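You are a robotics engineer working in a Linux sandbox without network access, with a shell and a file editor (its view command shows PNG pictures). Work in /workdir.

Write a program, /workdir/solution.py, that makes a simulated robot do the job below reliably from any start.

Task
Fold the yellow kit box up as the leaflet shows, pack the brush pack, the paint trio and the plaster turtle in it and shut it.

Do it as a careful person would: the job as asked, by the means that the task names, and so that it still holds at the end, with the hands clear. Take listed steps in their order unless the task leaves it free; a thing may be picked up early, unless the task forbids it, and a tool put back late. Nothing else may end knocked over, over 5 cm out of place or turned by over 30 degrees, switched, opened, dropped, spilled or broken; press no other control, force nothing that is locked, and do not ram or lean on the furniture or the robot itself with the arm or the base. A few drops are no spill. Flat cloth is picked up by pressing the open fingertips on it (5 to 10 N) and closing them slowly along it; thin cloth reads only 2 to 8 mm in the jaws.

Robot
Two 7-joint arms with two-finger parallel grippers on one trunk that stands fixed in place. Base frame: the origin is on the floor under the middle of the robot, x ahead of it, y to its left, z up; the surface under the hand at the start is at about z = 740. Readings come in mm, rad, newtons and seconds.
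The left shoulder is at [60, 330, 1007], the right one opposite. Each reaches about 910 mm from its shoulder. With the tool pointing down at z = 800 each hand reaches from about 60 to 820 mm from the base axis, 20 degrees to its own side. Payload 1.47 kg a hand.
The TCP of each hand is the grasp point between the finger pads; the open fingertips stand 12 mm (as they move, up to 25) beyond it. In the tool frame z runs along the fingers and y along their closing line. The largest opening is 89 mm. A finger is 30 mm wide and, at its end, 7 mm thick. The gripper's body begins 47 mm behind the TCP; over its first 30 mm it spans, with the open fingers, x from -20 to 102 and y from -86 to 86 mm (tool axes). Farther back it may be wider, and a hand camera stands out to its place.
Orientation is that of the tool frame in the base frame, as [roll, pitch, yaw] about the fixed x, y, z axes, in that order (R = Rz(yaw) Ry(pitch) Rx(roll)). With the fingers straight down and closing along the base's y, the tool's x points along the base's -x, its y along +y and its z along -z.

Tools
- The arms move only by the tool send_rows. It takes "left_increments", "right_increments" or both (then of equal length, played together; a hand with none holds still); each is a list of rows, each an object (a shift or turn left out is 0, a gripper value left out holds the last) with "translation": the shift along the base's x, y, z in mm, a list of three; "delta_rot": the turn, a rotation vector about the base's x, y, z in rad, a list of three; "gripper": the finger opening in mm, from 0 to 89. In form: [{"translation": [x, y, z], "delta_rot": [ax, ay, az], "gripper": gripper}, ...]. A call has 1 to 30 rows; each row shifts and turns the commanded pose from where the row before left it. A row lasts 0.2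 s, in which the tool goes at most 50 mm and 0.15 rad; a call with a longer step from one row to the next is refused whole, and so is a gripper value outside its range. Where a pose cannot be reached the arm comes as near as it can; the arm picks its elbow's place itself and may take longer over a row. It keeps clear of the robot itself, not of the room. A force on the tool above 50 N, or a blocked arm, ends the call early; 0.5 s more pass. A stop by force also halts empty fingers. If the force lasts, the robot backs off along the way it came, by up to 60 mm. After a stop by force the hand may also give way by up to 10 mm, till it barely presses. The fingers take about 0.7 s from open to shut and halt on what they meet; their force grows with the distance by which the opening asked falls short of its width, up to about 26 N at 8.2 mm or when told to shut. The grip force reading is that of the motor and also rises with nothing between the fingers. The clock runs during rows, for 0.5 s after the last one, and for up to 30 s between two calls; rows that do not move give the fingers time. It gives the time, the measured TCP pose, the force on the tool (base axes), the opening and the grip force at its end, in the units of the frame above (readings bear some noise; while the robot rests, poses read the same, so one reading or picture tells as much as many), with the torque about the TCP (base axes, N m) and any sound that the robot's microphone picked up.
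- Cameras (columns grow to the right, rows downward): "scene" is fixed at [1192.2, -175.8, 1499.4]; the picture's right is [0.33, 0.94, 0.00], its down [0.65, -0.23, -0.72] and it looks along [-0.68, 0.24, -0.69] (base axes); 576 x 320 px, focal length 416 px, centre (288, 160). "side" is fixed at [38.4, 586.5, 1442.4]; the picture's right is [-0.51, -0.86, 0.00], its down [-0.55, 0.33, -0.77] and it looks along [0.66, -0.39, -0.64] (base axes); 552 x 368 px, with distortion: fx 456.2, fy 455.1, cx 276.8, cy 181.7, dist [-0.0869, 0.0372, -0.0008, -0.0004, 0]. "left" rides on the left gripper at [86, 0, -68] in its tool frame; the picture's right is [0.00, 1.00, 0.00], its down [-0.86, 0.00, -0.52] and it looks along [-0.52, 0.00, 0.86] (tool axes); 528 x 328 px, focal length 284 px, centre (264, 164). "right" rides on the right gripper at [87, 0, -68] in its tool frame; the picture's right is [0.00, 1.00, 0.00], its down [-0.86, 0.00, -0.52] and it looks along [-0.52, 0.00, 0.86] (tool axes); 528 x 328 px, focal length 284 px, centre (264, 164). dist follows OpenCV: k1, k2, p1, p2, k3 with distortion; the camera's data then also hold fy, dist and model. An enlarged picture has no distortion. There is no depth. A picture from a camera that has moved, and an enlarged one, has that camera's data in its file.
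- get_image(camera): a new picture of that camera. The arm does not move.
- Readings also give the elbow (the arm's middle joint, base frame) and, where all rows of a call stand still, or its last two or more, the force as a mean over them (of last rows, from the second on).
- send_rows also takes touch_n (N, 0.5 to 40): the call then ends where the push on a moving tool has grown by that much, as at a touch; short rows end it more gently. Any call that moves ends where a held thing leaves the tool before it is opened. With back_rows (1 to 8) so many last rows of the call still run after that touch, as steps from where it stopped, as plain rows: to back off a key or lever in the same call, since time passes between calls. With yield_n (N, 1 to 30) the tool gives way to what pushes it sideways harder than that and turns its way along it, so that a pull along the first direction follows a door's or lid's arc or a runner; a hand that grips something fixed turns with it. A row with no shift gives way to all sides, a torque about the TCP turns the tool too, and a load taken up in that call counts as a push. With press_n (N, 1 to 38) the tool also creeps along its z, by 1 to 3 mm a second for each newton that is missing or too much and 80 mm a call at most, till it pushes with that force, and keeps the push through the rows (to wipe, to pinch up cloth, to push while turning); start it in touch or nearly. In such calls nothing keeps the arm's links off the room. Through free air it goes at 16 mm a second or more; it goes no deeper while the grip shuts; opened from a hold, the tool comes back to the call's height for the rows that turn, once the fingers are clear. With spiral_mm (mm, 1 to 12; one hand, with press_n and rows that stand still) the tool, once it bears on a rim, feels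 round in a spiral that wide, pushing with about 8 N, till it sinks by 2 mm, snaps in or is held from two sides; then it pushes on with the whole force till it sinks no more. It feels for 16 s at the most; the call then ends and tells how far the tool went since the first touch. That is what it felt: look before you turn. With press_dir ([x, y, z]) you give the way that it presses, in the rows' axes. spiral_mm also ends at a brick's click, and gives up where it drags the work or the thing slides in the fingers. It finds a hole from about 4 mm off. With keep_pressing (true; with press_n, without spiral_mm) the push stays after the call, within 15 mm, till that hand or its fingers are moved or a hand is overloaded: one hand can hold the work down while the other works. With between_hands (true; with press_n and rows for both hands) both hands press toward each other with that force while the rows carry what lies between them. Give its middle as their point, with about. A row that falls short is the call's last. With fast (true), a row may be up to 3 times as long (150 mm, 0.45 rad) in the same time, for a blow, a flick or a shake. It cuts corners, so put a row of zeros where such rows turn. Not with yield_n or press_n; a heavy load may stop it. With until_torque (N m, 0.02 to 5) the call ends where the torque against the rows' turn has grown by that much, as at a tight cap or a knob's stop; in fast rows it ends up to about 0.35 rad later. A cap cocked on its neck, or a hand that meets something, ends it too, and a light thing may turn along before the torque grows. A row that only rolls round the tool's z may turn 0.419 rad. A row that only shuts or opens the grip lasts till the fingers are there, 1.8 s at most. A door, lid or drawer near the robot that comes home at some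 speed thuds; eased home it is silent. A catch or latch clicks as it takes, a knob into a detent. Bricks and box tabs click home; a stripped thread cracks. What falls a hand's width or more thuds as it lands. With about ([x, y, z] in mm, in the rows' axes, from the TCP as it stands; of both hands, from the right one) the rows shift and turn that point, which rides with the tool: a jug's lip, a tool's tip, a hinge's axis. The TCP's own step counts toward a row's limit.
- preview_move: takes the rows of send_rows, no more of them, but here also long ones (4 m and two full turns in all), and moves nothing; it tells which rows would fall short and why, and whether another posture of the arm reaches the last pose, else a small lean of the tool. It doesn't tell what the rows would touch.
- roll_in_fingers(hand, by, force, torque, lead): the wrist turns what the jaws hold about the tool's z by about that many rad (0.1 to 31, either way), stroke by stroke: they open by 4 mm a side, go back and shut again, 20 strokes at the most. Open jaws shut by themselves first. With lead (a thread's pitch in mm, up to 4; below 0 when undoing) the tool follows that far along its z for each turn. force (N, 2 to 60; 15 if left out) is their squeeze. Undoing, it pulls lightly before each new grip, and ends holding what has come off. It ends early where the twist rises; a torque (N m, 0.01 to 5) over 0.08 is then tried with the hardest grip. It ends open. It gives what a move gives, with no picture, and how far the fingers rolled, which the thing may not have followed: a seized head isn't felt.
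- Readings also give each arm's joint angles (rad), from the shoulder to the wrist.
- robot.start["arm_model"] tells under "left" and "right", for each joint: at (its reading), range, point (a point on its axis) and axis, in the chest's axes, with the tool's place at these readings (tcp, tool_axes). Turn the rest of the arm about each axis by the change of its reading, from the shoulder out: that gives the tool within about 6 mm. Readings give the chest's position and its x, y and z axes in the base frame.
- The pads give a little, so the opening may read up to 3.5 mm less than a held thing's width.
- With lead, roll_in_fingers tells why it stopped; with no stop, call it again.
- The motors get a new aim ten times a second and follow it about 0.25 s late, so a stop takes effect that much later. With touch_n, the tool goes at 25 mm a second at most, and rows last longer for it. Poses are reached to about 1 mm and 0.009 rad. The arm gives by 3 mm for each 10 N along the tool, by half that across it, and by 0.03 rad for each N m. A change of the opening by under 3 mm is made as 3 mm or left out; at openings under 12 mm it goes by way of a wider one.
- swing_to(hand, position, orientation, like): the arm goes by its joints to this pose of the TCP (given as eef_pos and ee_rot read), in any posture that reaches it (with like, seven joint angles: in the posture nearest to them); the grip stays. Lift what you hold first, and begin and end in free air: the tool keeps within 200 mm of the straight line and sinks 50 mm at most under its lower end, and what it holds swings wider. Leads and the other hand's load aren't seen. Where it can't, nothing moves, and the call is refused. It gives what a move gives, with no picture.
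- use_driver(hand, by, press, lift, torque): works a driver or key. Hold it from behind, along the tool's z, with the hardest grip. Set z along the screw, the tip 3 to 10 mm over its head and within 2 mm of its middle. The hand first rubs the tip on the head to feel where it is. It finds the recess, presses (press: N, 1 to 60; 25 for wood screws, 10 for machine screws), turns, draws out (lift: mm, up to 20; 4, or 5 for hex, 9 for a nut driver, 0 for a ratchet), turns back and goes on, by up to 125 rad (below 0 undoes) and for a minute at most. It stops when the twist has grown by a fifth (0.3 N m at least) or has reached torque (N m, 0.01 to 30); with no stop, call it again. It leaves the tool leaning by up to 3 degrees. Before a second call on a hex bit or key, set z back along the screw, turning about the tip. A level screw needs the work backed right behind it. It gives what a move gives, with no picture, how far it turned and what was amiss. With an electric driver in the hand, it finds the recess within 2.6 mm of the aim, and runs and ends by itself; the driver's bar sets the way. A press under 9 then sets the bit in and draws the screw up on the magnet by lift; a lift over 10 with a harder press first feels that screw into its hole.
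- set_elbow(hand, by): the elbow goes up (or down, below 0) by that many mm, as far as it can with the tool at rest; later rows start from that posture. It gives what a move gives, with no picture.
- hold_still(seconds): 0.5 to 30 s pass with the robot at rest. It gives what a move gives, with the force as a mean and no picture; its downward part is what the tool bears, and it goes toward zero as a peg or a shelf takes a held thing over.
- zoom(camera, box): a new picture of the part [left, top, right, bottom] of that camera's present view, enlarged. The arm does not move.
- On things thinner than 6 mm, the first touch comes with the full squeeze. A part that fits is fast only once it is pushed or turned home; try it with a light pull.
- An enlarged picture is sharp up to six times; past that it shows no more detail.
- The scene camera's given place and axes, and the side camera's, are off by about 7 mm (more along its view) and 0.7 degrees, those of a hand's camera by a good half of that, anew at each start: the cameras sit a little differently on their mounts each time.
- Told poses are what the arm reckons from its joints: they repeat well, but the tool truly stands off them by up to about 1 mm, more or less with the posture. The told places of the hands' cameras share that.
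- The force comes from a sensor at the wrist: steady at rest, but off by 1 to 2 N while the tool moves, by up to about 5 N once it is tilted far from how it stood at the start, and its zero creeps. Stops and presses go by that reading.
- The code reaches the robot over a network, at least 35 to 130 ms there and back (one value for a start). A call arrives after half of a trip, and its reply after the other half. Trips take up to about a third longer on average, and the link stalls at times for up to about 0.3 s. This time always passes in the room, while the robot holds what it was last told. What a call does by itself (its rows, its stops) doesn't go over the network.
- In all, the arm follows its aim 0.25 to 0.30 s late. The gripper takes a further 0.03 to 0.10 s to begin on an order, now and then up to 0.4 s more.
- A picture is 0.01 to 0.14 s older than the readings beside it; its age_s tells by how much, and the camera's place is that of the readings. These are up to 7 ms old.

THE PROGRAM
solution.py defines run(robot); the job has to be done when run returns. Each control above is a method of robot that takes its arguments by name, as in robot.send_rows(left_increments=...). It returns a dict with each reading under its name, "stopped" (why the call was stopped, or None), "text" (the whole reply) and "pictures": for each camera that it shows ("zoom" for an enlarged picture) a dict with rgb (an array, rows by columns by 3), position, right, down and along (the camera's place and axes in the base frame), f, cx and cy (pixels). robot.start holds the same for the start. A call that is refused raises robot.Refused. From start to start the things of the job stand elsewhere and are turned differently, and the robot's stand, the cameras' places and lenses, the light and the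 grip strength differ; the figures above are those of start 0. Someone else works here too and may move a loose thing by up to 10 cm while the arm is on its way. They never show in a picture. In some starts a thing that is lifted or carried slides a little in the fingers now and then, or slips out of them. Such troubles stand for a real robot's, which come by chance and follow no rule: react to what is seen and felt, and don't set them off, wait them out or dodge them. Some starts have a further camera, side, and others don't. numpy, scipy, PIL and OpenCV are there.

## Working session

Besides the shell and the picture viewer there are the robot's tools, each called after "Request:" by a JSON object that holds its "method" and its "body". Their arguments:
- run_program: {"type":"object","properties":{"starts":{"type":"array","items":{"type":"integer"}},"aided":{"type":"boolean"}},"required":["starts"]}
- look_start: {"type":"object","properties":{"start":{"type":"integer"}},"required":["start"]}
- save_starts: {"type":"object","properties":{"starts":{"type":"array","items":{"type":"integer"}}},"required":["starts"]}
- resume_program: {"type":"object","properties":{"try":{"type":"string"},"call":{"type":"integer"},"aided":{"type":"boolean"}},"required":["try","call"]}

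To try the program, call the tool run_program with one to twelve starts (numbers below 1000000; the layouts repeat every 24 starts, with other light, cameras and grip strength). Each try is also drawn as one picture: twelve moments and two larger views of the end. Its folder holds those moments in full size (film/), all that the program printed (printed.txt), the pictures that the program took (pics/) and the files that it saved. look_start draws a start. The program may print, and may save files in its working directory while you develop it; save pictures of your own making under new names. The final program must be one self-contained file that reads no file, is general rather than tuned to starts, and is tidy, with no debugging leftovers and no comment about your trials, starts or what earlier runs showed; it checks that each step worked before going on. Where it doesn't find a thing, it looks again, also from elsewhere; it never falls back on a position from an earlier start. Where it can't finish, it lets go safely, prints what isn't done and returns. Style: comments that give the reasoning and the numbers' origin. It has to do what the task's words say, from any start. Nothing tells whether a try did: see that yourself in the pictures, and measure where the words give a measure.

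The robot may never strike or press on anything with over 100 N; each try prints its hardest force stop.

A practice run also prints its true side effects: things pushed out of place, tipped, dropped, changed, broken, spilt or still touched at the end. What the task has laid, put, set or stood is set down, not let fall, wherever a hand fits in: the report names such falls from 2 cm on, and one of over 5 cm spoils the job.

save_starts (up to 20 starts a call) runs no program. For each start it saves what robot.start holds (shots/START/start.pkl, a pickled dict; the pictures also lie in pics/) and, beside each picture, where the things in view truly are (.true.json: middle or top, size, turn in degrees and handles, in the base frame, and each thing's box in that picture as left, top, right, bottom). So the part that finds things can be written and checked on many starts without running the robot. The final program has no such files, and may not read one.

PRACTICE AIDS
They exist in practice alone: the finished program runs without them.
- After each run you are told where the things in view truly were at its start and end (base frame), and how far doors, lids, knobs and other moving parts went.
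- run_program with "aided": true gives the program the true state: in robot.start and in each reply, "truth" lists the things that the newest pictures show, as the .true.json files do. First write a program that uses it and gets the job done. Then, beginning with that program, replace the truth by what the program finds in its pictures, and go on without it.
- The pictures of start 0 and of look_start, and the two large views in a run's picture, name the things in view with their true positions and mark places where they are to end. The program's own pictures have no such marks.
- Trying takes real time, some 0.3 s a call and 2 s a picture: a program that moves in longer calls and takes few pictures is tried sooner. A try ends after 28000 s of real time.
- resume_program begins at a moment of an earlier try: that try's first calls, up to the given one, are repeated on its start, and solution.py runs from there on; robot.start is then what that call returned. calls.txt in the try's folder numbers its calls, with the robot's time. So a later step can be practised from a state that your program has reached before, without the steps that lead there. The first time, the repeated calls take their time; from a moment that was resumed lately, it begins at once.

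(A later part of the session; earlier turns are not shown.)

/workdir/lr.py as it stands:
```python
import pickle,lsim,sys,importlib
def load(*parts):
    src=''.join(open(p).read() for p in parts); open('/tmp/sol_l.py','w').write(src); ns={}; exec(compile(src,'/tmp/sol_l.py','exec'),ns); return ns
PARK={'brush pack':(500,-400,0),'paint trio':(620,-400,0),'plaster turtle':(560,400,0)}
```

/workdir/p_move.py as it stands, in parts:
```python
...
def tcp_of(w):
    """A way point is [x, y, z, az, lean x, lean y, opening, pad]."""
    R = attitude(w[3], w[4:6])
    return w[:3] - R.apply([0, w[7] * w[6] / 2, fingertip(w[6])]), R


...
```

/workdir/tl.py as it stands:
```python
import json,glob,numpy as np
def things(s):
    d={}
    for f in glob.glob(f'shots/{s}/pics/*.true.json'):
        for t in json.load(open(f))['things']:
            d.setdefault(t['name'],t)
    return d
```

View /workdir/v/a.png

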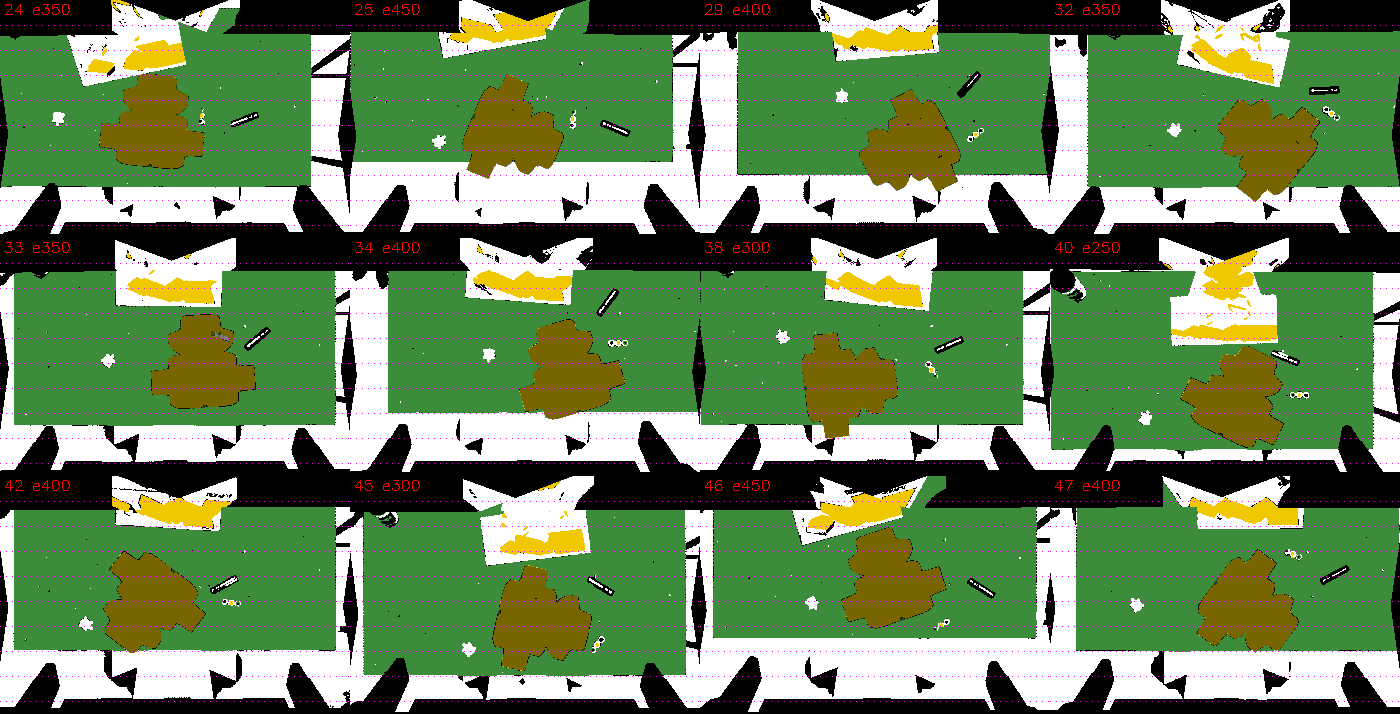

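```bash
cd /workdir && python3 - <<'E'
from tl import things
import numpy as np
for s in range(24):
    t=things(s); o=[]
    for n in ('brush pack','paint trio','plaster turtle'):
        c=np.array(t[n]['centre'][:2]); sd=np.sign(c[1]); d=c-[60,330*sd]; b=np.degrees(np.arctan2(d[1],d[0]))
        rel=(t[n]['yaw']-b+180)%360-180
        o.append(f"{n[:5]} ({c[0]:.0f},{c[1]:.0f}) d={np.linalg.norm(d):.0f} rel={rel:.0f}")
    b=t['yellow kit box']
    print(s,*o,b['centre'][:2],round((b['yaw']+90)%360-180),sep=' | ')
E
sed -n 1,400p lsim.py | cut -c1-260
```

```text
0 | brush (620,-279) d=562 rel=106 | paint (637,-112) d=617 rel=153 | plast (620,464) d=576 rel=159 | [539.0, 91.0] | 175
1 | brush (586,-363) d=527 rel=-109 | paint (623,-197) d=578 rel=163 | plast (536,336) d=476 rel=-47 | [593.0, 106.0] | 67
2 | brush (594,-276) d=537 rel=128 | paint (425,-288) d=367 rel=-102 | plast (590,325) d=530 rel=38 | [538.0, -58.0] | -75
3 | brush (684,-324) d=624 rel=-143 | paint (496,-341) d=436 rel=-107 | plast (623,270) d=566 rel=-34 | [611.0, 27.0] | 96
4 | brush (445,-342) d=385 rel=72 | paint (587,-387) d=530 rel=114 | plast (535,275) d=478 rel=127 | [510.0, -16.0] | 141
5 | brush (759,-379) d=701 rel=-37 | paint (562,-403) d=507 rel=138 | plast (717,131) d=686 rel=16 | [539.0, -201.0] | -63
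6 | brush (726,-296) d=667 rel=-94 | paint (599,-296) d=540 rel=162 | plast (617,304) d=558 rel=34 | [582.0, 88.0] | 124
7 | brush (501,-236) d=451 rel=133 | paint (691,-254) d=636 rel=22 | plast (553,285) d=495 rel=150 | [548.0, 30.0] | 144
8 | brush (735,-396) d=678 rel=99 | paint (643,-424) d=591 rel=62 | plast (583,197) d=540 rel=-24 | [482.0, -216.0] | -129
9 | brush (695,-331) d=635 rel=130 | paint (701,-184) d=657 rel=-127 | plast (614,262) d=558 rel=-38 | [532.0, -116.0] | -177
10 | brush (835,-331) d=775 rel=-36 | paint (675,-371) d=616 rel=96 | plast (628,143) d=598 rel=-165 | [506.0, -190.0] | -164
11 | brush (688,-213) d=639 rel=-95 | paint (551,-262) d=496 rel=86 | plast (438,342) d=378 rel=33 | [604.0, 106.0] | 27
12 | brush (768,-345) d=708 rel=-138 | paint (574,-314) d=514 rel=-57 | plast (672,154) d=637 rel=40 | [590.0, -32.0] | 58
13 | brush (620,-250) d=566 rel=-134 | paint (428,-319) d=368 rel=177 | plast (620,368) d=561 rel=130 | [460.0, 10.0] | 173
14 | brush (669,-300) d=610 rel=-69 | paint (571,-233) d=520 rel=17 | plast (705,368) d=646 rel=27 | [508.0, 171.0] | 97
15 | brush (681,-233) d=629 rel=132 | paint (439,-193) d=403 rel=-1 | plast (676,311) d=616 rel=132 | [558.0, 35.0] | -145
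16 | brush (619,-242) d=566 rel=59 | paint (474,-299) d=415 rel=-96 | plast (383,315) d=323 rel=-17 | [406.0, -30.0] | 154
17 | brush (734,-356) d=675 rel=-95 | paint (621,-321) d=561 rel=134 | plast (585,272) d=528 rel=22 | [646.0, -32.0] | 23
18 | brush (663,-201) d=617 rel=-73 | paint (591,-231) d=540 rel=70 | plast (504,350) d=444 rel=-131 | [637.0, 67.0] | -37
19 | brush (733,-272) d=675 rel=-147 | paint (587,-420) d=535 rel=39 | plast (469,231) d=421 rel=119 | [578.0, -49.0] | -25
20 | brush (604,-223) d=554 rel=5 | paint (767,-219) d=716 rel=-25 | plast (680,388) d=623 rel=71 | [599.0, -18.0] | -116
21 | brush (658,-302) d=599 rel=56 | paint (429,-290) d=371 rel=-47 | plast (410,228) d=365 rel=63 | [532.0, -1.0] | 77
22 | brush (650,-423) d=597 rel=-113 | paint (504,-266) d=449 rel=-67 | plast (587,248) d=533 rel=-133 | [626.0, -76.0] | -161
23 | brush (702,-435) d=651 rel=-52 | paint (781,-272) d=723 rel=59 | plast (587,356) d=528 rel=32 | [612.0, -47.0] | 54
"""My own rough model of the job (floating grippers + IK check), same API as the real robot."""
import numpy as np, mujoco, pickle, cv2, os
from scipy.spatial.transform import Rotation as Rot, Slerp
from tl import things
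A=np.array
PAR=dict(T=1.7,rho=0.45,My=0.66,dy=12.,pad=.9,mut=0.45,muc=0.27,lo=-100,hi=172,lidlatch=False)
def mir(p,s): return [(x,s*y) for x,y in p]
def rect(x0,x1,y): return [(x0,-y),(x1,-y),(x1,y),(x0,y)]
EAR=[(54.4,88.5),(54.4,131.5),(58,135.3),(90.5,135.3),(105,111),(106.3,88.5)]
WING=[(-109.5,82.5),(-111,91),(-120,105),(-134,118),(-153,129.4),(-188,129.4),(-204.2,82.5)]
TUCK=[(-209.6,-78),(-209.6,78),(-240,78),(-252,73),(-260.4,58),(-260.4,-58),(-252,-73),(-240,-78)]
PAN={'base':(None,None,None,0,rect(-52,52,90.8)),
 'front wall':('base',(52,0),(1,0),177,rect(52,107.7,88.5)),'back wall':('base',(-52,0),(-1,0),177,rect(-108.2,-52,88.5)),
 'lid':('back wall',(-108.2,0),(-1,0),165,rect(-209.6,-108.2,82.5)),'tuck flap':('lid',(-209.6,0),(-1,0),156,TUCK)}
for n,s in(('right',1),('left',-1)):
    PAN[n+' front ear']=('front wall',(80,s*88.5),(0,s),53,mir(EAR,s))
    PAN[n+' back ear']=('back wall',(-80,s*88.5),(0,s),53,[(-x,y) for x,y in mir(EAR,s)])
    PAN[n+' lid wing']=('lid',(-158,s*82.5),(0,s),95,mir(WING,s))
    PAN[n+' outer wall']=('base',(0,s*90.8),(0,s),104,mir([(-52,90.8),(52,90.8),(52,146.8),(-52,146.8)],s))
    PAN[n+' wall top']=(n+' outer wall',(0,s*146.8),(0,s),99,mir([(-49.5,146.8),(49.5,146.8),(49.5,151.7),(-49.5,151.7)],s))
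    PAN[n+' inner wall']=(n+' wall top',(0,s*151.7),(0,s),99,mir([(-49.3,151.7),(49.3,151.7),(46.7,205),(-46.7,205)],s))
ITEMS={'brush pack':((115,22,16),'0.1 0.2 0.7 1',.02),'paint trio':((74,22,18),'0.8 0.8 0.8 1',.025),'plaster turtle':((57,48,19),'0.85 0.85 0.85 1',.03)}
def eig(s):
    o=A([450,-s*330,0.]); o/=np.linalg.norm(o); z=A([0,0,1.]); c,n=np.cos(.625),np.sin(.625); u=c*o+n*z; w=c*z-n*o; return A([u,np.cross(w,u),w])
EIG={'left':eig(1),'right':eig(-1)}
def tipz(g): return 12.2-42.039+np.sqrt(55**2-(g/2-9)**2)
def f3(v,k=1e-3): return ' '.join('%.6f'%(x*k) for x in v)
def xml(P,edge,leaf):
    T=P['T']; meshes=[]
    def body(n,org):
        par,piv,d,L,poly=PAN[n]; piv=piv or (0,0)
        v=[(x-piv[0],y-piv[1],z) for x,y in poly for z in(-T/2,T/2)]
        meshes.append(f'<mesh name="{n}" vertex="{" ".join(f3(p) for p in v)}"/>')
        area=cv2.contourArea(A(poly,'f4'))*1e-6
        s=f'<body name="{n}" pos="{f3((piv[0]-org[0],piv[1]-org[1],0))}">'
        if par:
            k=P['My']*L*1e-3/np.radians(P['dy'])
            hi=P['hi']
            s+=f'<joint name="{n}" axis="{f3(np.cross((*d,0),(0,0,1)),1)}" stiffness="{k}" damping="{k*.012}" armature="1e-5" frictionloss="{.062e-3*L}" solreffriction=".002 1" solimpfriction=".9999 .9999 .001" range="{P["lo"]} {hi}"/>'
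        else: s+='<freejoint name="base"/>'
        s+=f'<geom name="{n}" type="mesh" mesh="{n}" mass="{area*P["rho"]}" friction="{P["muc"]}" rgba=".8 .62 .15 1" contype="1" conaffinity="7"/>'
        return s+''.join(body(c,piv) for c in PAN if PAN[c][0]==n)+'</body>'
    def box(n,lo,hi,c='.12 .12 .12 1',fr=.5,extra=''):
        lo=A(lo,float);hi=A(hi,float); return f'<geom name="{n}" type="box" pos="{f3((lo+hi)/2)}" size="{f3(abs(hi-lo)/2)}" rgba="{c}" friction="{fr}" mass="0" {extra}/>'
    def hand(h):
        e='contype="2" conaffinity="5"'; W='.9 .9 .9 1'
        meshes.append(f'<mesh name="{h}b" vertex="'+' '.join(f3((a*x,b*y,z)) for x,y,z in((20,50,-45),(22,52,-77),(32,52,-95),(37,46,-150)) for a in(1,-1) for b in(1,-1))+'"/>')
        s=f'<body name="{h}" gravcomp="1"><inertial pos="0 0 0" mass="1" diaginertia=".004 .004 .004"/>'
        for a,ax,k in zip(('1 0 0','0 1 0','0 0 1'),EIG[h],(1260,2200,4400)): s+=f'<joint name="{h}{a}" type="slide" axis="{f3(ax,1)}" stiffness="{k}" damping="{2*np.sqrt(k*1.2)}"/>'
        s+=f'<joint name="{h}ball" type="ball" stiffness="33" damping=".7"/><geom name="{h} body" type="mesh" mesh="{h}b" rgba="{W}" mass="0" {e}/>'
        s+=box(h+' lump',(-58,-18,-118),(-30,18,-82),extra=e)+f'<geom name="{h} cam" type="box" pos=".093 0 -.082" size=".012 .013 .012" euler="0 -31 0" rgba=".1 .1 .1 1" mass="0" group="1" {e}/>'
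        s+=f'<geom name="{h} rod" type="capsule" fromto=".035 0 -.12 .085 0 -.09" size=".005" rgba=".1 .1 .1 1" mass="0" group="1" {e}/><geom name="{h} wrist" type="cylinder" fromto="0 0 -.15 0 0 -.29" size=".042" rgba="{W}" mass="0" {e}/>'
        for q in(1,-1):
            meshes.append(f'<mesh name="{h}k{q}" vertex="'+' '.join(f3((a*7,q*y,z)) for y,z in((4,-38),(15,-38),(16,-48),(4,-50)) for a in(1,-1))+'"/>')
            meshes.append(f'<mesh name="{h}l{q}" vertex="'+' '.join(f3((a*7,q*y,z)) for y,z in((8,-50),(16,-48),(52,-69),(50,-76),(38,-76)) for a in(1,-1))+'"/>')
            s+=f'<body name="{h}f{q}" gravcomp="1"><inertial pos="0 0 0" mass=".1" diaginertia="1e-4 1e-4 1e-4"/><joint name="{h}y{q}" type="slide" axis="0 {q} 0" damping="60"/><joint name="{h}z{q}" type="slide" axis="0 0 1" stiffness="40000" damping="130"/>'
            s+=box(f'{h} pad{q}',(-15,0,-38),(15,q*3,0),fr=P['pad'],extra=e)+box(f'{h} plate{q}',(-15.5,q*2,-41),(15.5,q*6.5,0),extra=e)+box(f'{h} rib{q}',(-8,q*6,-41),(8,q*12.5,-11),extra=e)
            s+=f'<geom name="{h} knuckle{q}" type="mesh" mesh="{h}k{q}" mass="0" rgba=".12 .12 .12 1" {e}/><geom name="{h} link{q}" type="mesh" mesh="{h}l{q}" mass="0" rgba=".12 .12 .12 1" {e}/></body>'
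        return s+'</body>'
    W=body('base',(0,0))+hand('left')+hand('right')
    for n,(sz,c,m) in ITEMS.items(): W+=f'<body name="{n}"><freejoint name="{n}"/><geom name="{n}" type="box" size="{f3(A(sz)/2)}" mass="{m}" rgba="{c}" friction=".5" contype="1" conaffinity="7"/></body>'
    e='contype="4" conaffinity="3"'
    W+=box('table',(edge,-700,710),(edge+750,700,740),'.3 .43 .36 1',P['mut'],e)+box('platform',(-60,-450,690),(170,450,740),extra=e)+box('floor',(-3000,-3000,-10),(3000,3000,0),'.75 .77 .82 1',extra=e)
    W+=f'<geom name="leaflet" type="box" pos="{f3((leaf+80,130,873))}" size=".002 .205 .145" euler="0 33 0" rgba=".7 .7 .7 1" {e}/>'
    act=''.join(f'<position name="{h}y{q}" joint="{h}y{q}" kp="20000" forcerange="-26 26"/>' for h in('left','right') for q in(1,-1))
    eq=''.join(f'<joint joint1="{h}y1" joint2="{h}y-1" solref=".003 1"/>' for h in('left','right'))
    return f'''<mujoco><option timestep="0.001" integrator="implicitfast" cone="elliptic" impratio="200"><flag multiccd="enable"/></option>
<default><geom solref=".003 1" solimp=".98 .999 .0005"/></default><asset>{"".join(meshes)}</asset><worldbody>{W}</worldbody><actuator>{act}</actuator><equality>{eq}</equality></mujoco>'''
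class Arm:
    def __init__(s,m,chest):
        s.q=A(m['at']); s.q0=s.q.copy(); s.rng=A(m['range']); s.P=A(m['point'])+chest; s.W=A(m['axis']); s.W/=np.linalg.norm(s.W,axis=1)[:,None]; s.tcp=A(m['tcp'])+chest; s.R=Rot.from_matrix(A(m['tool_axes']).T).as_matrix()
    def fk(s,q):
        R=np.eye(3); t=np.zeros(3); P=[];W=[]; Rs=Rot.from_rotvec(s.W*(q-s.q0)[:,None]).as_matrix()
        for i in range(7):
            P.append(R@s.P[i]+t); W.append(R@s.W[i]); t=t+R@(s.P[i]-Rs[i]@s.P[i]); R=R@Rs[i]
        return R@s.tcp+t,R@s.R,A(P),A(W)
    def ik(s,p,R,q=None):
        q=(s.q if q is None else q).copy()
        for it in range(25):
            p0,R0,P,W=s.fk(q); e=np.r_[(p-p0)/300,Rot.from_matrix(R@R0.T).as_rotvec()]
            if it>1 and np.abs(e).max()<3e-4: break
            J=np.vstack([np.cross(W,p0-P).T/300,W.T]); Ji=J.T@np.linalg.inv(J@J.T+1e-4*np.eye(6))
            g=np.zeros(7)
            if it==0:
                tgt=unit_(A([0,np.sign(P[0,1])*.1,1.])); g=np.r_[np.cross(W[:3],P[3]-P[:3])@tgt/300,0,0,0,0]*.1-.03*q*[0,0,1,0,1,0,0]
            dq=Ji@e+(np.eye(7)-Ji@J)@g; dq*=min(1,.3/np.abs(dq).max()); q=np.clip(q+dq,s.rng[:,0],s.rng[:,1])
        return q,np.linalg.norm(e[:3])*300,np.linalg.norm(e[3:])
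    def caps(s):
        p,R,P,W=s.fk(s.q); z=R[:,2]
        return [('fore',P[3],P[4],55),('w',P[4],P[6]-z*97,50),('w2',P[6]-z*110,P[6],45),('up',P[1],P[3],60)]+[('body',p-z*140+R[:,1]*k,p-z*75+R[:,1]*k,33) for k in(-20,20)]+[('cam',p-z*120+R[:,0]*35,p-z*82+R[:,0]*92,18),('lump',p-z*100-R[:,0]*38,p-z*100-R[:,0]
def unit_(v): return v/np.linalg.norm(v)
def segd(a,b,c,d):
    t=np.linspace(0,1,12)[:,None]; X=a+(b-a)*t; u=d-c; k=np.clip((X-c)@u/(u@u),0,1); return np.linalg.norm(X-c-k[:,None]*u,axis=1).min()
class Refused(Exception): pass
class Robot:
    Refused=Refused
    def __init__(s,start,box=None,items=None,edge=None,seed=0,camerr=True,**par):
        s.P=P={**PAR,**par}; st=pickle.load(open(f'/workdir/shots/{start}/start.pkl','rb')); th=things(start); s.st=st; s.rs=np.random.RandomState(seed)
        s.edge=edge or [350,450,350,400,300,400,400,350,350,350,400,350,400,350,300,350,250,350,400,350,400,300,450,400][start]
        s.m=m=mujoco.MjModel.from_xml_string(xml(P,s.edge,s.edge+440)); s.d=d=mujoco.MjData(m)
        b=th['yellow kit box']; x,y,yaw=box or (*b['centre'][:2],b['yaw']-90)
        d.joint('base').qpos=[x/1e3,y/1e3,.74+P['T']/2e3,*Rot.from_euler('z',yaw,degrees=True).as_quat(scalar_first=True)]
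        for n in ITEMS:
            x,y,yaw=(items or {}).get(n) or (*th[n]['centre'][:2],th[n]['yaw'])
            d.joint(n).qpos=[x/1e3,y/1e3,.742+ITEMS[n][0][2]/2e3,*Rot.from_euler('z',yaw,degrees=True).as_quat(scalar_first=True)]
        s.H=('left','right'); s.arm={h:Arm(st['arm_model'][h],A(st['chest position'])) for h in s.H}
        s.cmd={h:(A(st[h+'_eef_pos']),Rot.from_euler('xyz',st[h+'_ee_rot'])) for h in s.H}; s.g={h:88.7 for h in s.H}; s.gc=dict(s.g)
        s.ad={h:m.joint(h+'1 0 0').qposadr[0] for h in s.H}; s.bias={h:s.rs.randn(3)*P.get('bias',.3) for h in s.H}
        s.cerr={h:(s.rs.randn(3)*2.5*camerr,Rot.from_rotvec(s.rs.randn(3)*.005*camerr)) for h in('left','right','scene','side')}
        s.hq=A([m.joint(n).qposadr[0] for n in PAN if n!='base']); s.hj=A([m.joint(n).id for n in PAN if n!='base']); s.amax=np.zeros(len(s.hq))+12; s.My=P['My']*A([PAN[n][3]*(1.05 if 'top' in n else 1) for n in PAN if n!='base'])*1e-3
        for h in s.H:
            s.aim(h,*s.cmd[h]); a=s.ad[h]; d.qpos[a:a+7]=m.qpos_spring[a:a+7]
            for q in(1,-1): d.joint(f'{h}y{q}').qpos=.0443; d.joint(f'{h}z{q}').qpos=.0122
        s.lock={}; s.sounds=[]; s.calls=0; s.hits={}; s.film=[]; s.minarm=(999,); s.maxF=0; s.auto=None; s.npic=0
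        s.gn=[m.geom(i).name for i in range(m.ngeom)]
        s.tick(10); s.start=s.read(); s.start['arm_model']=st['arm_model']; s.start['pictures']=LazyPics(s)
    def aim(s,h,p,R):
        a=s.ad[h]; s.m.qpos_spring[a:a+3]=EIG[h]@(p+s.bias[h])/1e3; s.m.qpos_spring[a+3:a+7]=R.as_quat(scalar_first=True)
    def tick(s,n=1):
        m,d=s.m,s.d
        for i in range(n):
            for k,h in enumerate(s.H):
                s.g[h]+=np.clip(s.gc[h]-s.g[h],-1.27,1.27); a=s.ad[h]+7; w=(d.qpos[a]+d.qpos[a+2])*1e3
                d.ctrl[2*k:2*k+2]=(s.g[h] if s.g[h]>.5 else -1.)/2e3; m.qpos_spring[[a+1,a+3]]=tipz(np.clip(w,0,89))/1e3
            for j in range(2):
                mujoco.mj_step(m,d,nstep=5); q=np.degrees(d.qpos[s.hq]); a=s.amax=np.maximum(s.amax,abs(q)); e=.5*a+6; ei=.41*a+5.8; x=np.clip(q-np.degrees(m.qpos_spring[s.hq]),-e,e)
                x-=(x-np.clip(x,-ei,ei))*.005/2.; m.qpos_spring[s.hq]=np.radians(q-x); k=s.My*(.91-.15*a/141)/np.radians(e); m.jnt_stiffness[s.hj]=k; m.dof_damping[m.jnt_dofadr[s.hj]]=k*.03
            s.latches()
    def latches(s):
        d=s.d
        for n,sg in(('right',1),('left',-1)):
            a=[d.joint(n+k).qpos[0] for k in(' outer wall',' wall top',' inner wall')]
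            if n not in s.lock and a[1]+a[2]>2.5:
                y=90.8+56*np.cos(a[0])+4.9*np.cos(a[0]+a[1])+53.3*np.cos(sum(a))
                if y>84.3 and abs(a[0]-1.57)<.2 and a[1]>1.45:
                    s.lock[n]=1; s.sounds.append('click, click')
            if n in s.lock:
                for k in(' outer wall',' wall top',' inner wall'):
                    j=s.m.joint(n+k); s.m.jnt_range[j.id]=[1.56,1.58]
    def pose(s,h):
        a=s.ad[h]; return s.d.qpos[a:a+3]@EIG[h]*1e3-s.bias[h],Rot.from_quat(s.d.qpos[a+3:a+7],scalar_first=True)
    def force(s,h):
        mujoco.mj_rnePostConstraint(s.m,s.d); i=s.m.body(h).id; return s.d.cfrc_ext[i:i+3,3:].sum(0)
    def note(s):
        d=s.d; f=np.zeros(6)
        for i in range(d.ncon):
            a,b=(s.gn[g] for g in d.contact.geom[i])
            for a,b in((a,b),(b,a)):
                w=a.split()
                if w[0] in s.H and len(w)==2 and (w[1][:3] not in('pad','pla','rib') or b in('leaflet','platform')):
                    mujoco.mj_contactForce(s.m,d,i,f); s.hits[a,b]=max(s.hits.get((a,b),0),f[0])
    def truth(s):
        d=s.d; o=[]
        for n in list(PAN)+list(ITEMS):
            b=d.body(n); M=b.xmat.reshape(3,3); yaw=np.degrees(np.arctan2(M[1,0],M[0,0]))
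            t=dict(name=n if n in ITEMS else 'yellow kit box'+('' if n=='base' else ' '+n),centre=np.round(b.xpos*1e3,1).tolist(),tilt=round(np.degrees(np.arccos(min(1,M[2,2]))),1),yaw=round((yaw+90*(n=='base')+180)%360-180,1))
            if n in PAN and n!='base': t['now']=np.degrees(d.joint(n).qpos[0])
            o.append(t)
        return o
    def read(s,stopped=None):
        r=dict(stopped=stopped,text='',t=s.d.time,truth=s.truth(),pictures={})
        for h in s.H:
            p,R=s.pose(h); a=s.ad[h]+7
            r.update({h+'_eef_pos':p.tolist(),h+'_ee_rot':R.as_euler('xyz').tolist(),h+'_wrist_force':(s.force(h)+s.rs.randn(3)*.15).tolist(),h+'_wrist_torque':[0,0,0],h+'_grip_width':max(0,(s.d.qpos[a]+s.d.qpos[a+2])*1e3),h+'_grip_force':abs(s.d.actuator_forc
        if s.sounds: r['heard']=', '.join(s.sounds); r['text']='heard: '+r['heard']; s.sounds=[]
        return r
    def send_rows(s,left_increments=None,right_increments=None,touch_n=None,fast=False,press_n=None,keep_pressing=False,press_dir=None,**kw):
        assert not kw,kw
        rows={h:r for h,r in zip(s.H,(left_increments,right_increments)) if r}; N=len(next(iter(rows.values()))); s.calls+=1
        assert 1<=N<=30 and all(len(r)==N for r in rows.values())
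        F0={h:s.force(h) for h in s.H}; stop=None; extra={}
        for i in range(N):
            st={}; n=20
            for h in rows:
                w=rows[h][i]; t=A(w.get('translation',[0,0,0]),float); rv=A(w.get('delta_rot',[0,0,0]),float); p,R=s.cmd[h]; p=p.copy(); z=R.apply([0,0,1])
                lim=.419 if np.linalg.norm(np.cross(rv,z))<1e-3 else .15
                if np.linalg.norm(t)>50 or np.linalg.norm(rv)>lim or not 0<=w.get('gripper',0)<=89: raise Refused(f'row {i} {w}')
                q,ep,er=s.arm[h].ik(p+t,(Rot.from_rotvec(rv)*R).as_matrix())
                if ep>2 or er>.02: extra[h+' hand out of reach']=f'row {i} short {ep:.0f} {er:.2f} q={np.round(q,2)} p={np.round(p+t)}'; t=t*0; rv=rv*0
                else: s.arm[h].q=q
                if 'gripper' in w:
                    s.gc[h]=w['gripper']
                    if not t.any() and not rv.any(): n=max(n,int(abs(s.gc[h]-s.g[h])/1.27)+5)
                if touch_n: n=max(n,int(np.linalg.norm(t)/.25))
                st[h]=(p,R,t,rv)
            for k in range(1,n+1):
                for h,(p,R,t,rv) in st.items(): s.cmd[h]=(p+t*k/n,Rot.from_rotvec(rv*k/n)*R if rv.any() else R); s.aim(h,*s.cmd[h])
                s.tick()
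                if press_n:
                    for h,(p,R,t,rv) in st.items():
                        u=A(press_dir) if press_dir else R.apply([0,0,1]); p+=u*np.clip(press_n+s.force(h)@u,-10,10)*.03
                if k%4==0:
                    s.note()
                    for h in st:
                        F=s.force(h); s.maxF=max(s.maxF,np.linalg.norm(F))
                        if np.linalg.norm(F)>50: stop=f'force above 50 N ({h})'
                        if touch_n and st[h][2].any() and np.linalg.norm(F-F0[h])>touch_n: stop=f'stopped ({h} hand): the force on the tool changed by as much as was asked'
                    if stop: break
            dd=min((segd(a[1],a[2],b[1],b[2])-a[3]-b[3],a[0],b[0],s.calls) for a in s.arm['left'].caps() for b in s.arm['right'].caps()); s.minarm=min(s.minarm,dd)
            if s.auto and i%s.auto==s.auto-1: s.snap(f'{s.calls}.{i}')
            if stop or extra: break
        if stop:
            for h in rows: s.cmd[h]=(s.pose(h)[0],s.cmd[h][1]); s.aim(h,*s.cmd[h])
        s.tick(50); r=s.read(stop); r.update(extra); return r
    def swing_to(s,hand,position,orientation,like=None):
        R=Rot.from_euler('xyz',orientation); p=A(position,float); q=A(like,float); s.calls+=1
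        for k in range(3): q,ep,er=s.arm[hand].ik(p,R.as_matrix(),q)
        if ep>2: raise Refused('swing')
        s.arm[hand].q=q; p0,R0=s.cmd[hand]; rv=(R*R0.inv()).as_rotvec()
        for k in np.linspace(0,1,300): s.cmd[hand]=(p0+k*(p-p0),Rot.from_rotvec(rv*k)*R0); s.aim(hand,*s.cmd[hand]); s.tick()
        s.tick(50); return s.read()
    def hold_still(s,seconds): s.calls+=1; s.tick(int(seconds*100)); return s.read()
    def hulls(s):
        from scipy.spatial import ConvexHull
        m=s.m; s.hull=[]
            t=m.geom_type[g]; z=m.geom_size[g]
            if t==7: k=m.geom_dataid[g]; v=m.mesh_vert[m.mesh_vertadr[k]:m.mesh_vertadr[k]+m.mesh_vertnum[k]].astype(float)
            elif t==6: v=A([(a,b,c) for a in(1,-1) for b in(1,-1) for c in(1,-1)])*z
            else: v=A([(z[0]*np.cos(a),z[0]*np.sin(a),c*z[1]) for a in np.arange(10)*np.pi/5 for c in(1,-1)])
            e=ConvexHull(v*1e3).equations; _,u=np.unique(np.round(e,2),axis=0,return_index=True); s.hull.append((v*1e3,e[u]))
    def render(s,pos,M,f,cx,cy,W,H,grp=(1,1,0,0,0,0)):
        if not hasattr(s,'hull'): s.hulls()
        X,Y=np.meshgrid((np.arange(W)+.5-cx)/f,(np.arange(H)+.5-cy)/f); V=np.dstack([X,Y,X*0+1]).astype('f4'); mujoco.mj_kinematics(s.m,s.d)
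        dep=np.full((H,W),1e9,'f4'); gid=np.full((H,W),-1); im=np.full((H,W,3),.8,'f4'); L=unit_(A([.45,.3,.85]))
        for g,(v,e) in enumerate(s.hull):
            if not grp[s.m.geom_group[g]]: continue
            R=s.d.geom_xmat[g].reshape(3,3); p=s.d.geom_xpos[g]*1e3-pos; c=(v@R.T+p)@M
            if c[:,2].max()<1: continue
            x0,y0,x1,y1=0,0,W,H
            if c[:,2].min()>1:
                u=c[:,:2]/c[:,2:]*f+[cx,cy]; x0,y0=np.clip(u.min(0)-1,0,[W,H]).astype(int); x1,y1=np.clip(u.max(0)+2,0,[W,H]).astype(int)
                if x1<=x0 or y1<=y0: continue
            n=e[:,:3]@R.T; dd=(n@p-e[:,3]).astype('f4'); den=V[y0:y1,x0:x1]@(n@M).T.astype('f4'); t=dd/np.where(den==0,1e-9,den)
            ti=np.where(den<0,t,-1e9); k=ti.argmax(2); ti=ti.max(2); to=np.where(den>=0,t,1e9).min(2); ok=(ti<to)&(ti>1)&(ti<dep[y0:y1,x0:x1])
            dep[y0:y1,x0:x1][ok]=ti[ok]; gid[y0:y1,x0:x1][ok]=g; im[y0:y1,x0:x1][ok]=(.72+.28*(n@L))[k[ok]][:,None]*s.m.geom_rgba[g,:3]
        s.gid=gid; return (im*255).astype('u1')
    def view(s,eye,at,f=700,W=400,H=300):
        z=unit_(A(at,float)-eye); x=unit_(np.cross(z,[0,0,1])); im=s.render(A(eye,float),np.column_stack([x,np.cross(z,x),z]),f,W/2,H/2,W,H)
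        g=s.gid; e=(g!=np.roll(g,1,0))|(g!=np.roll(g,1,1)); im[e]=im[e]*.45+20; return im
    def snap(s,name='',eye=None):
        c=s.d.body('base').xpos*1e3; im=s.view(c+(eye if eye is not None else getattr(s,'eye',A([330,-330,330]))),c+getattr(s,"at",[-50,0,70]),f=getattr(s,"f",520))
        cv2.putText(im,name,(3,12),0,.45,(255,0,0)); s.film.append(im)
    def sheet(s,f='v/a.png',cols=4):
        ims=s.film+[s.film[0]*0]*(-len(s.film)%cols); cv2.imwrite(f,np.vstack([np.hstack(ims[i:i+cols]) for i in range(0,len(ims),cols)])[:,:,::-1])
    def cam(s,camera,box=None):
        if camera in s.H:
            p,R=s.pose(camera); R=R.as_matrix(); pos=p+R@[86.5,0,-68]; M=R@A([[0,1,0],[-.8565,0,-.5161],[-.5161,0,.8565]]).T; f,cx,cy,W,H=284.5,264,164,528,328
        else:
            c=s.st['pictures'][camera]; pos=c['position']; M=np.column_stack([c['right'],c['down'],c['along']]); f,cx,cy=c['f'],c['cx'],c['cy']; H,W=c['rgb'].shape[:2]
        if box:
            k=min(W/(box[2]-box[0]),H/(box[3]-box[1])); f*=k; cx=W/2-k*((box[0]+box[2])/2-cx); cy=H/2-k*((box[1]+box[3])/2-cy)
        dp,dR=s.cerr[camera]; im=s.render(pos+M@dp+s.bias.get(camera,0),M@dR.as_matrix(),f,cx,cy,W,H,(1,0,0,0,0,0) if camera in s.H else (1,1,0,0,0,0))
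        im=np.clip(cv2.GaussianBlur(im,(0,0),.8)+s.rs.randn(H,W,3)*2,0,255).astype('u1'); s.npic+=1
        return dict(rgb=im,position=pos,right=M[:,0],down=M[:,1],along=M[:,2],f=f,cx=cx,cy=cy,age_s=0.03)
    def get_image(s,camera): s.calls+=1; return dict(stopped=None,text='',truth=s.truth(),pictures={camera:s.cam(camera)})
    def zoom(s,camera,box): s.calls+=1; return dict(stopped=None,text='',truth=s.truth(),pictures={'zoom':s.cam(camera,box)})
    def report(s):
        print(f't={s.d.time:.0f} calls={s.calls} pics={s.npic} maxF={s.maxF:.0f} minarm={s.minarm} hits=',{k:round(v,1) for k,v in s.hits.items()}); s.hits={}; s.minarm=(999,)
    def save(s,f): pickle.dump((s.d.qpos.copy(),s.m.qpos_spring.copy(),s.cmd,s.g,s.gc,{h:s.arm[h].q for h in s.H},s.lock,s.d.time,s.amax),open(f,'wb'))
    def load(s,f):
        s.d.qpos[:],s.m.qpos_spring[:],s.cmd,s.g,s.gc,q,s.lock,s.d.time,s.amax=pickle.load(open(f,'rb'))
        for h in s.H: s.arm[h].q=q[h]
        s.tick(5); s.start={**s.start,**s.read()}
class LazyPics(dict):
    def __init__(s,r): s.r=r
    def __missing__(s,k): s[k]=s.r.cam(k); return s[k]
    def __contains__(s,k): return True
```

```bash
cd /workdir && python3 - <<'E'
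from lr import *
import numpy as np
globals().update(load('p_move.py'))
st=pickle.load(open('shots/0/start.pkl','rb'))
arm=lsim.Arm(st['arm_model']['right'],np.array(st['chest position']))
for Z in (6,45,90,220):
  o=[]
  for L in (0,5,10,15,20):
    q=arm.q0.copy(); 
    for d in range(500,950,5):
        p,R=tcp_of(np.array([60+d,-330,740+Z,0,-L,0,42,0.]))
        for k in range(4 if d==500 else 1): q,e,r=arm.ik(p,R.as_matrix(),q if d>500 or k else np.array([0,-.2,0,1.9,0,1.3,0]))
        if e>1 or r>.01: break
    o.append(d-5)
  print(Z,o)
E
```

```text
6 [725, 745, 770, 790, 810]
45 [720, 745, 770, 790, 810]
90 [715, 740, 765, 790, 810]
220 [685, 710, 735, 760, 785]
```

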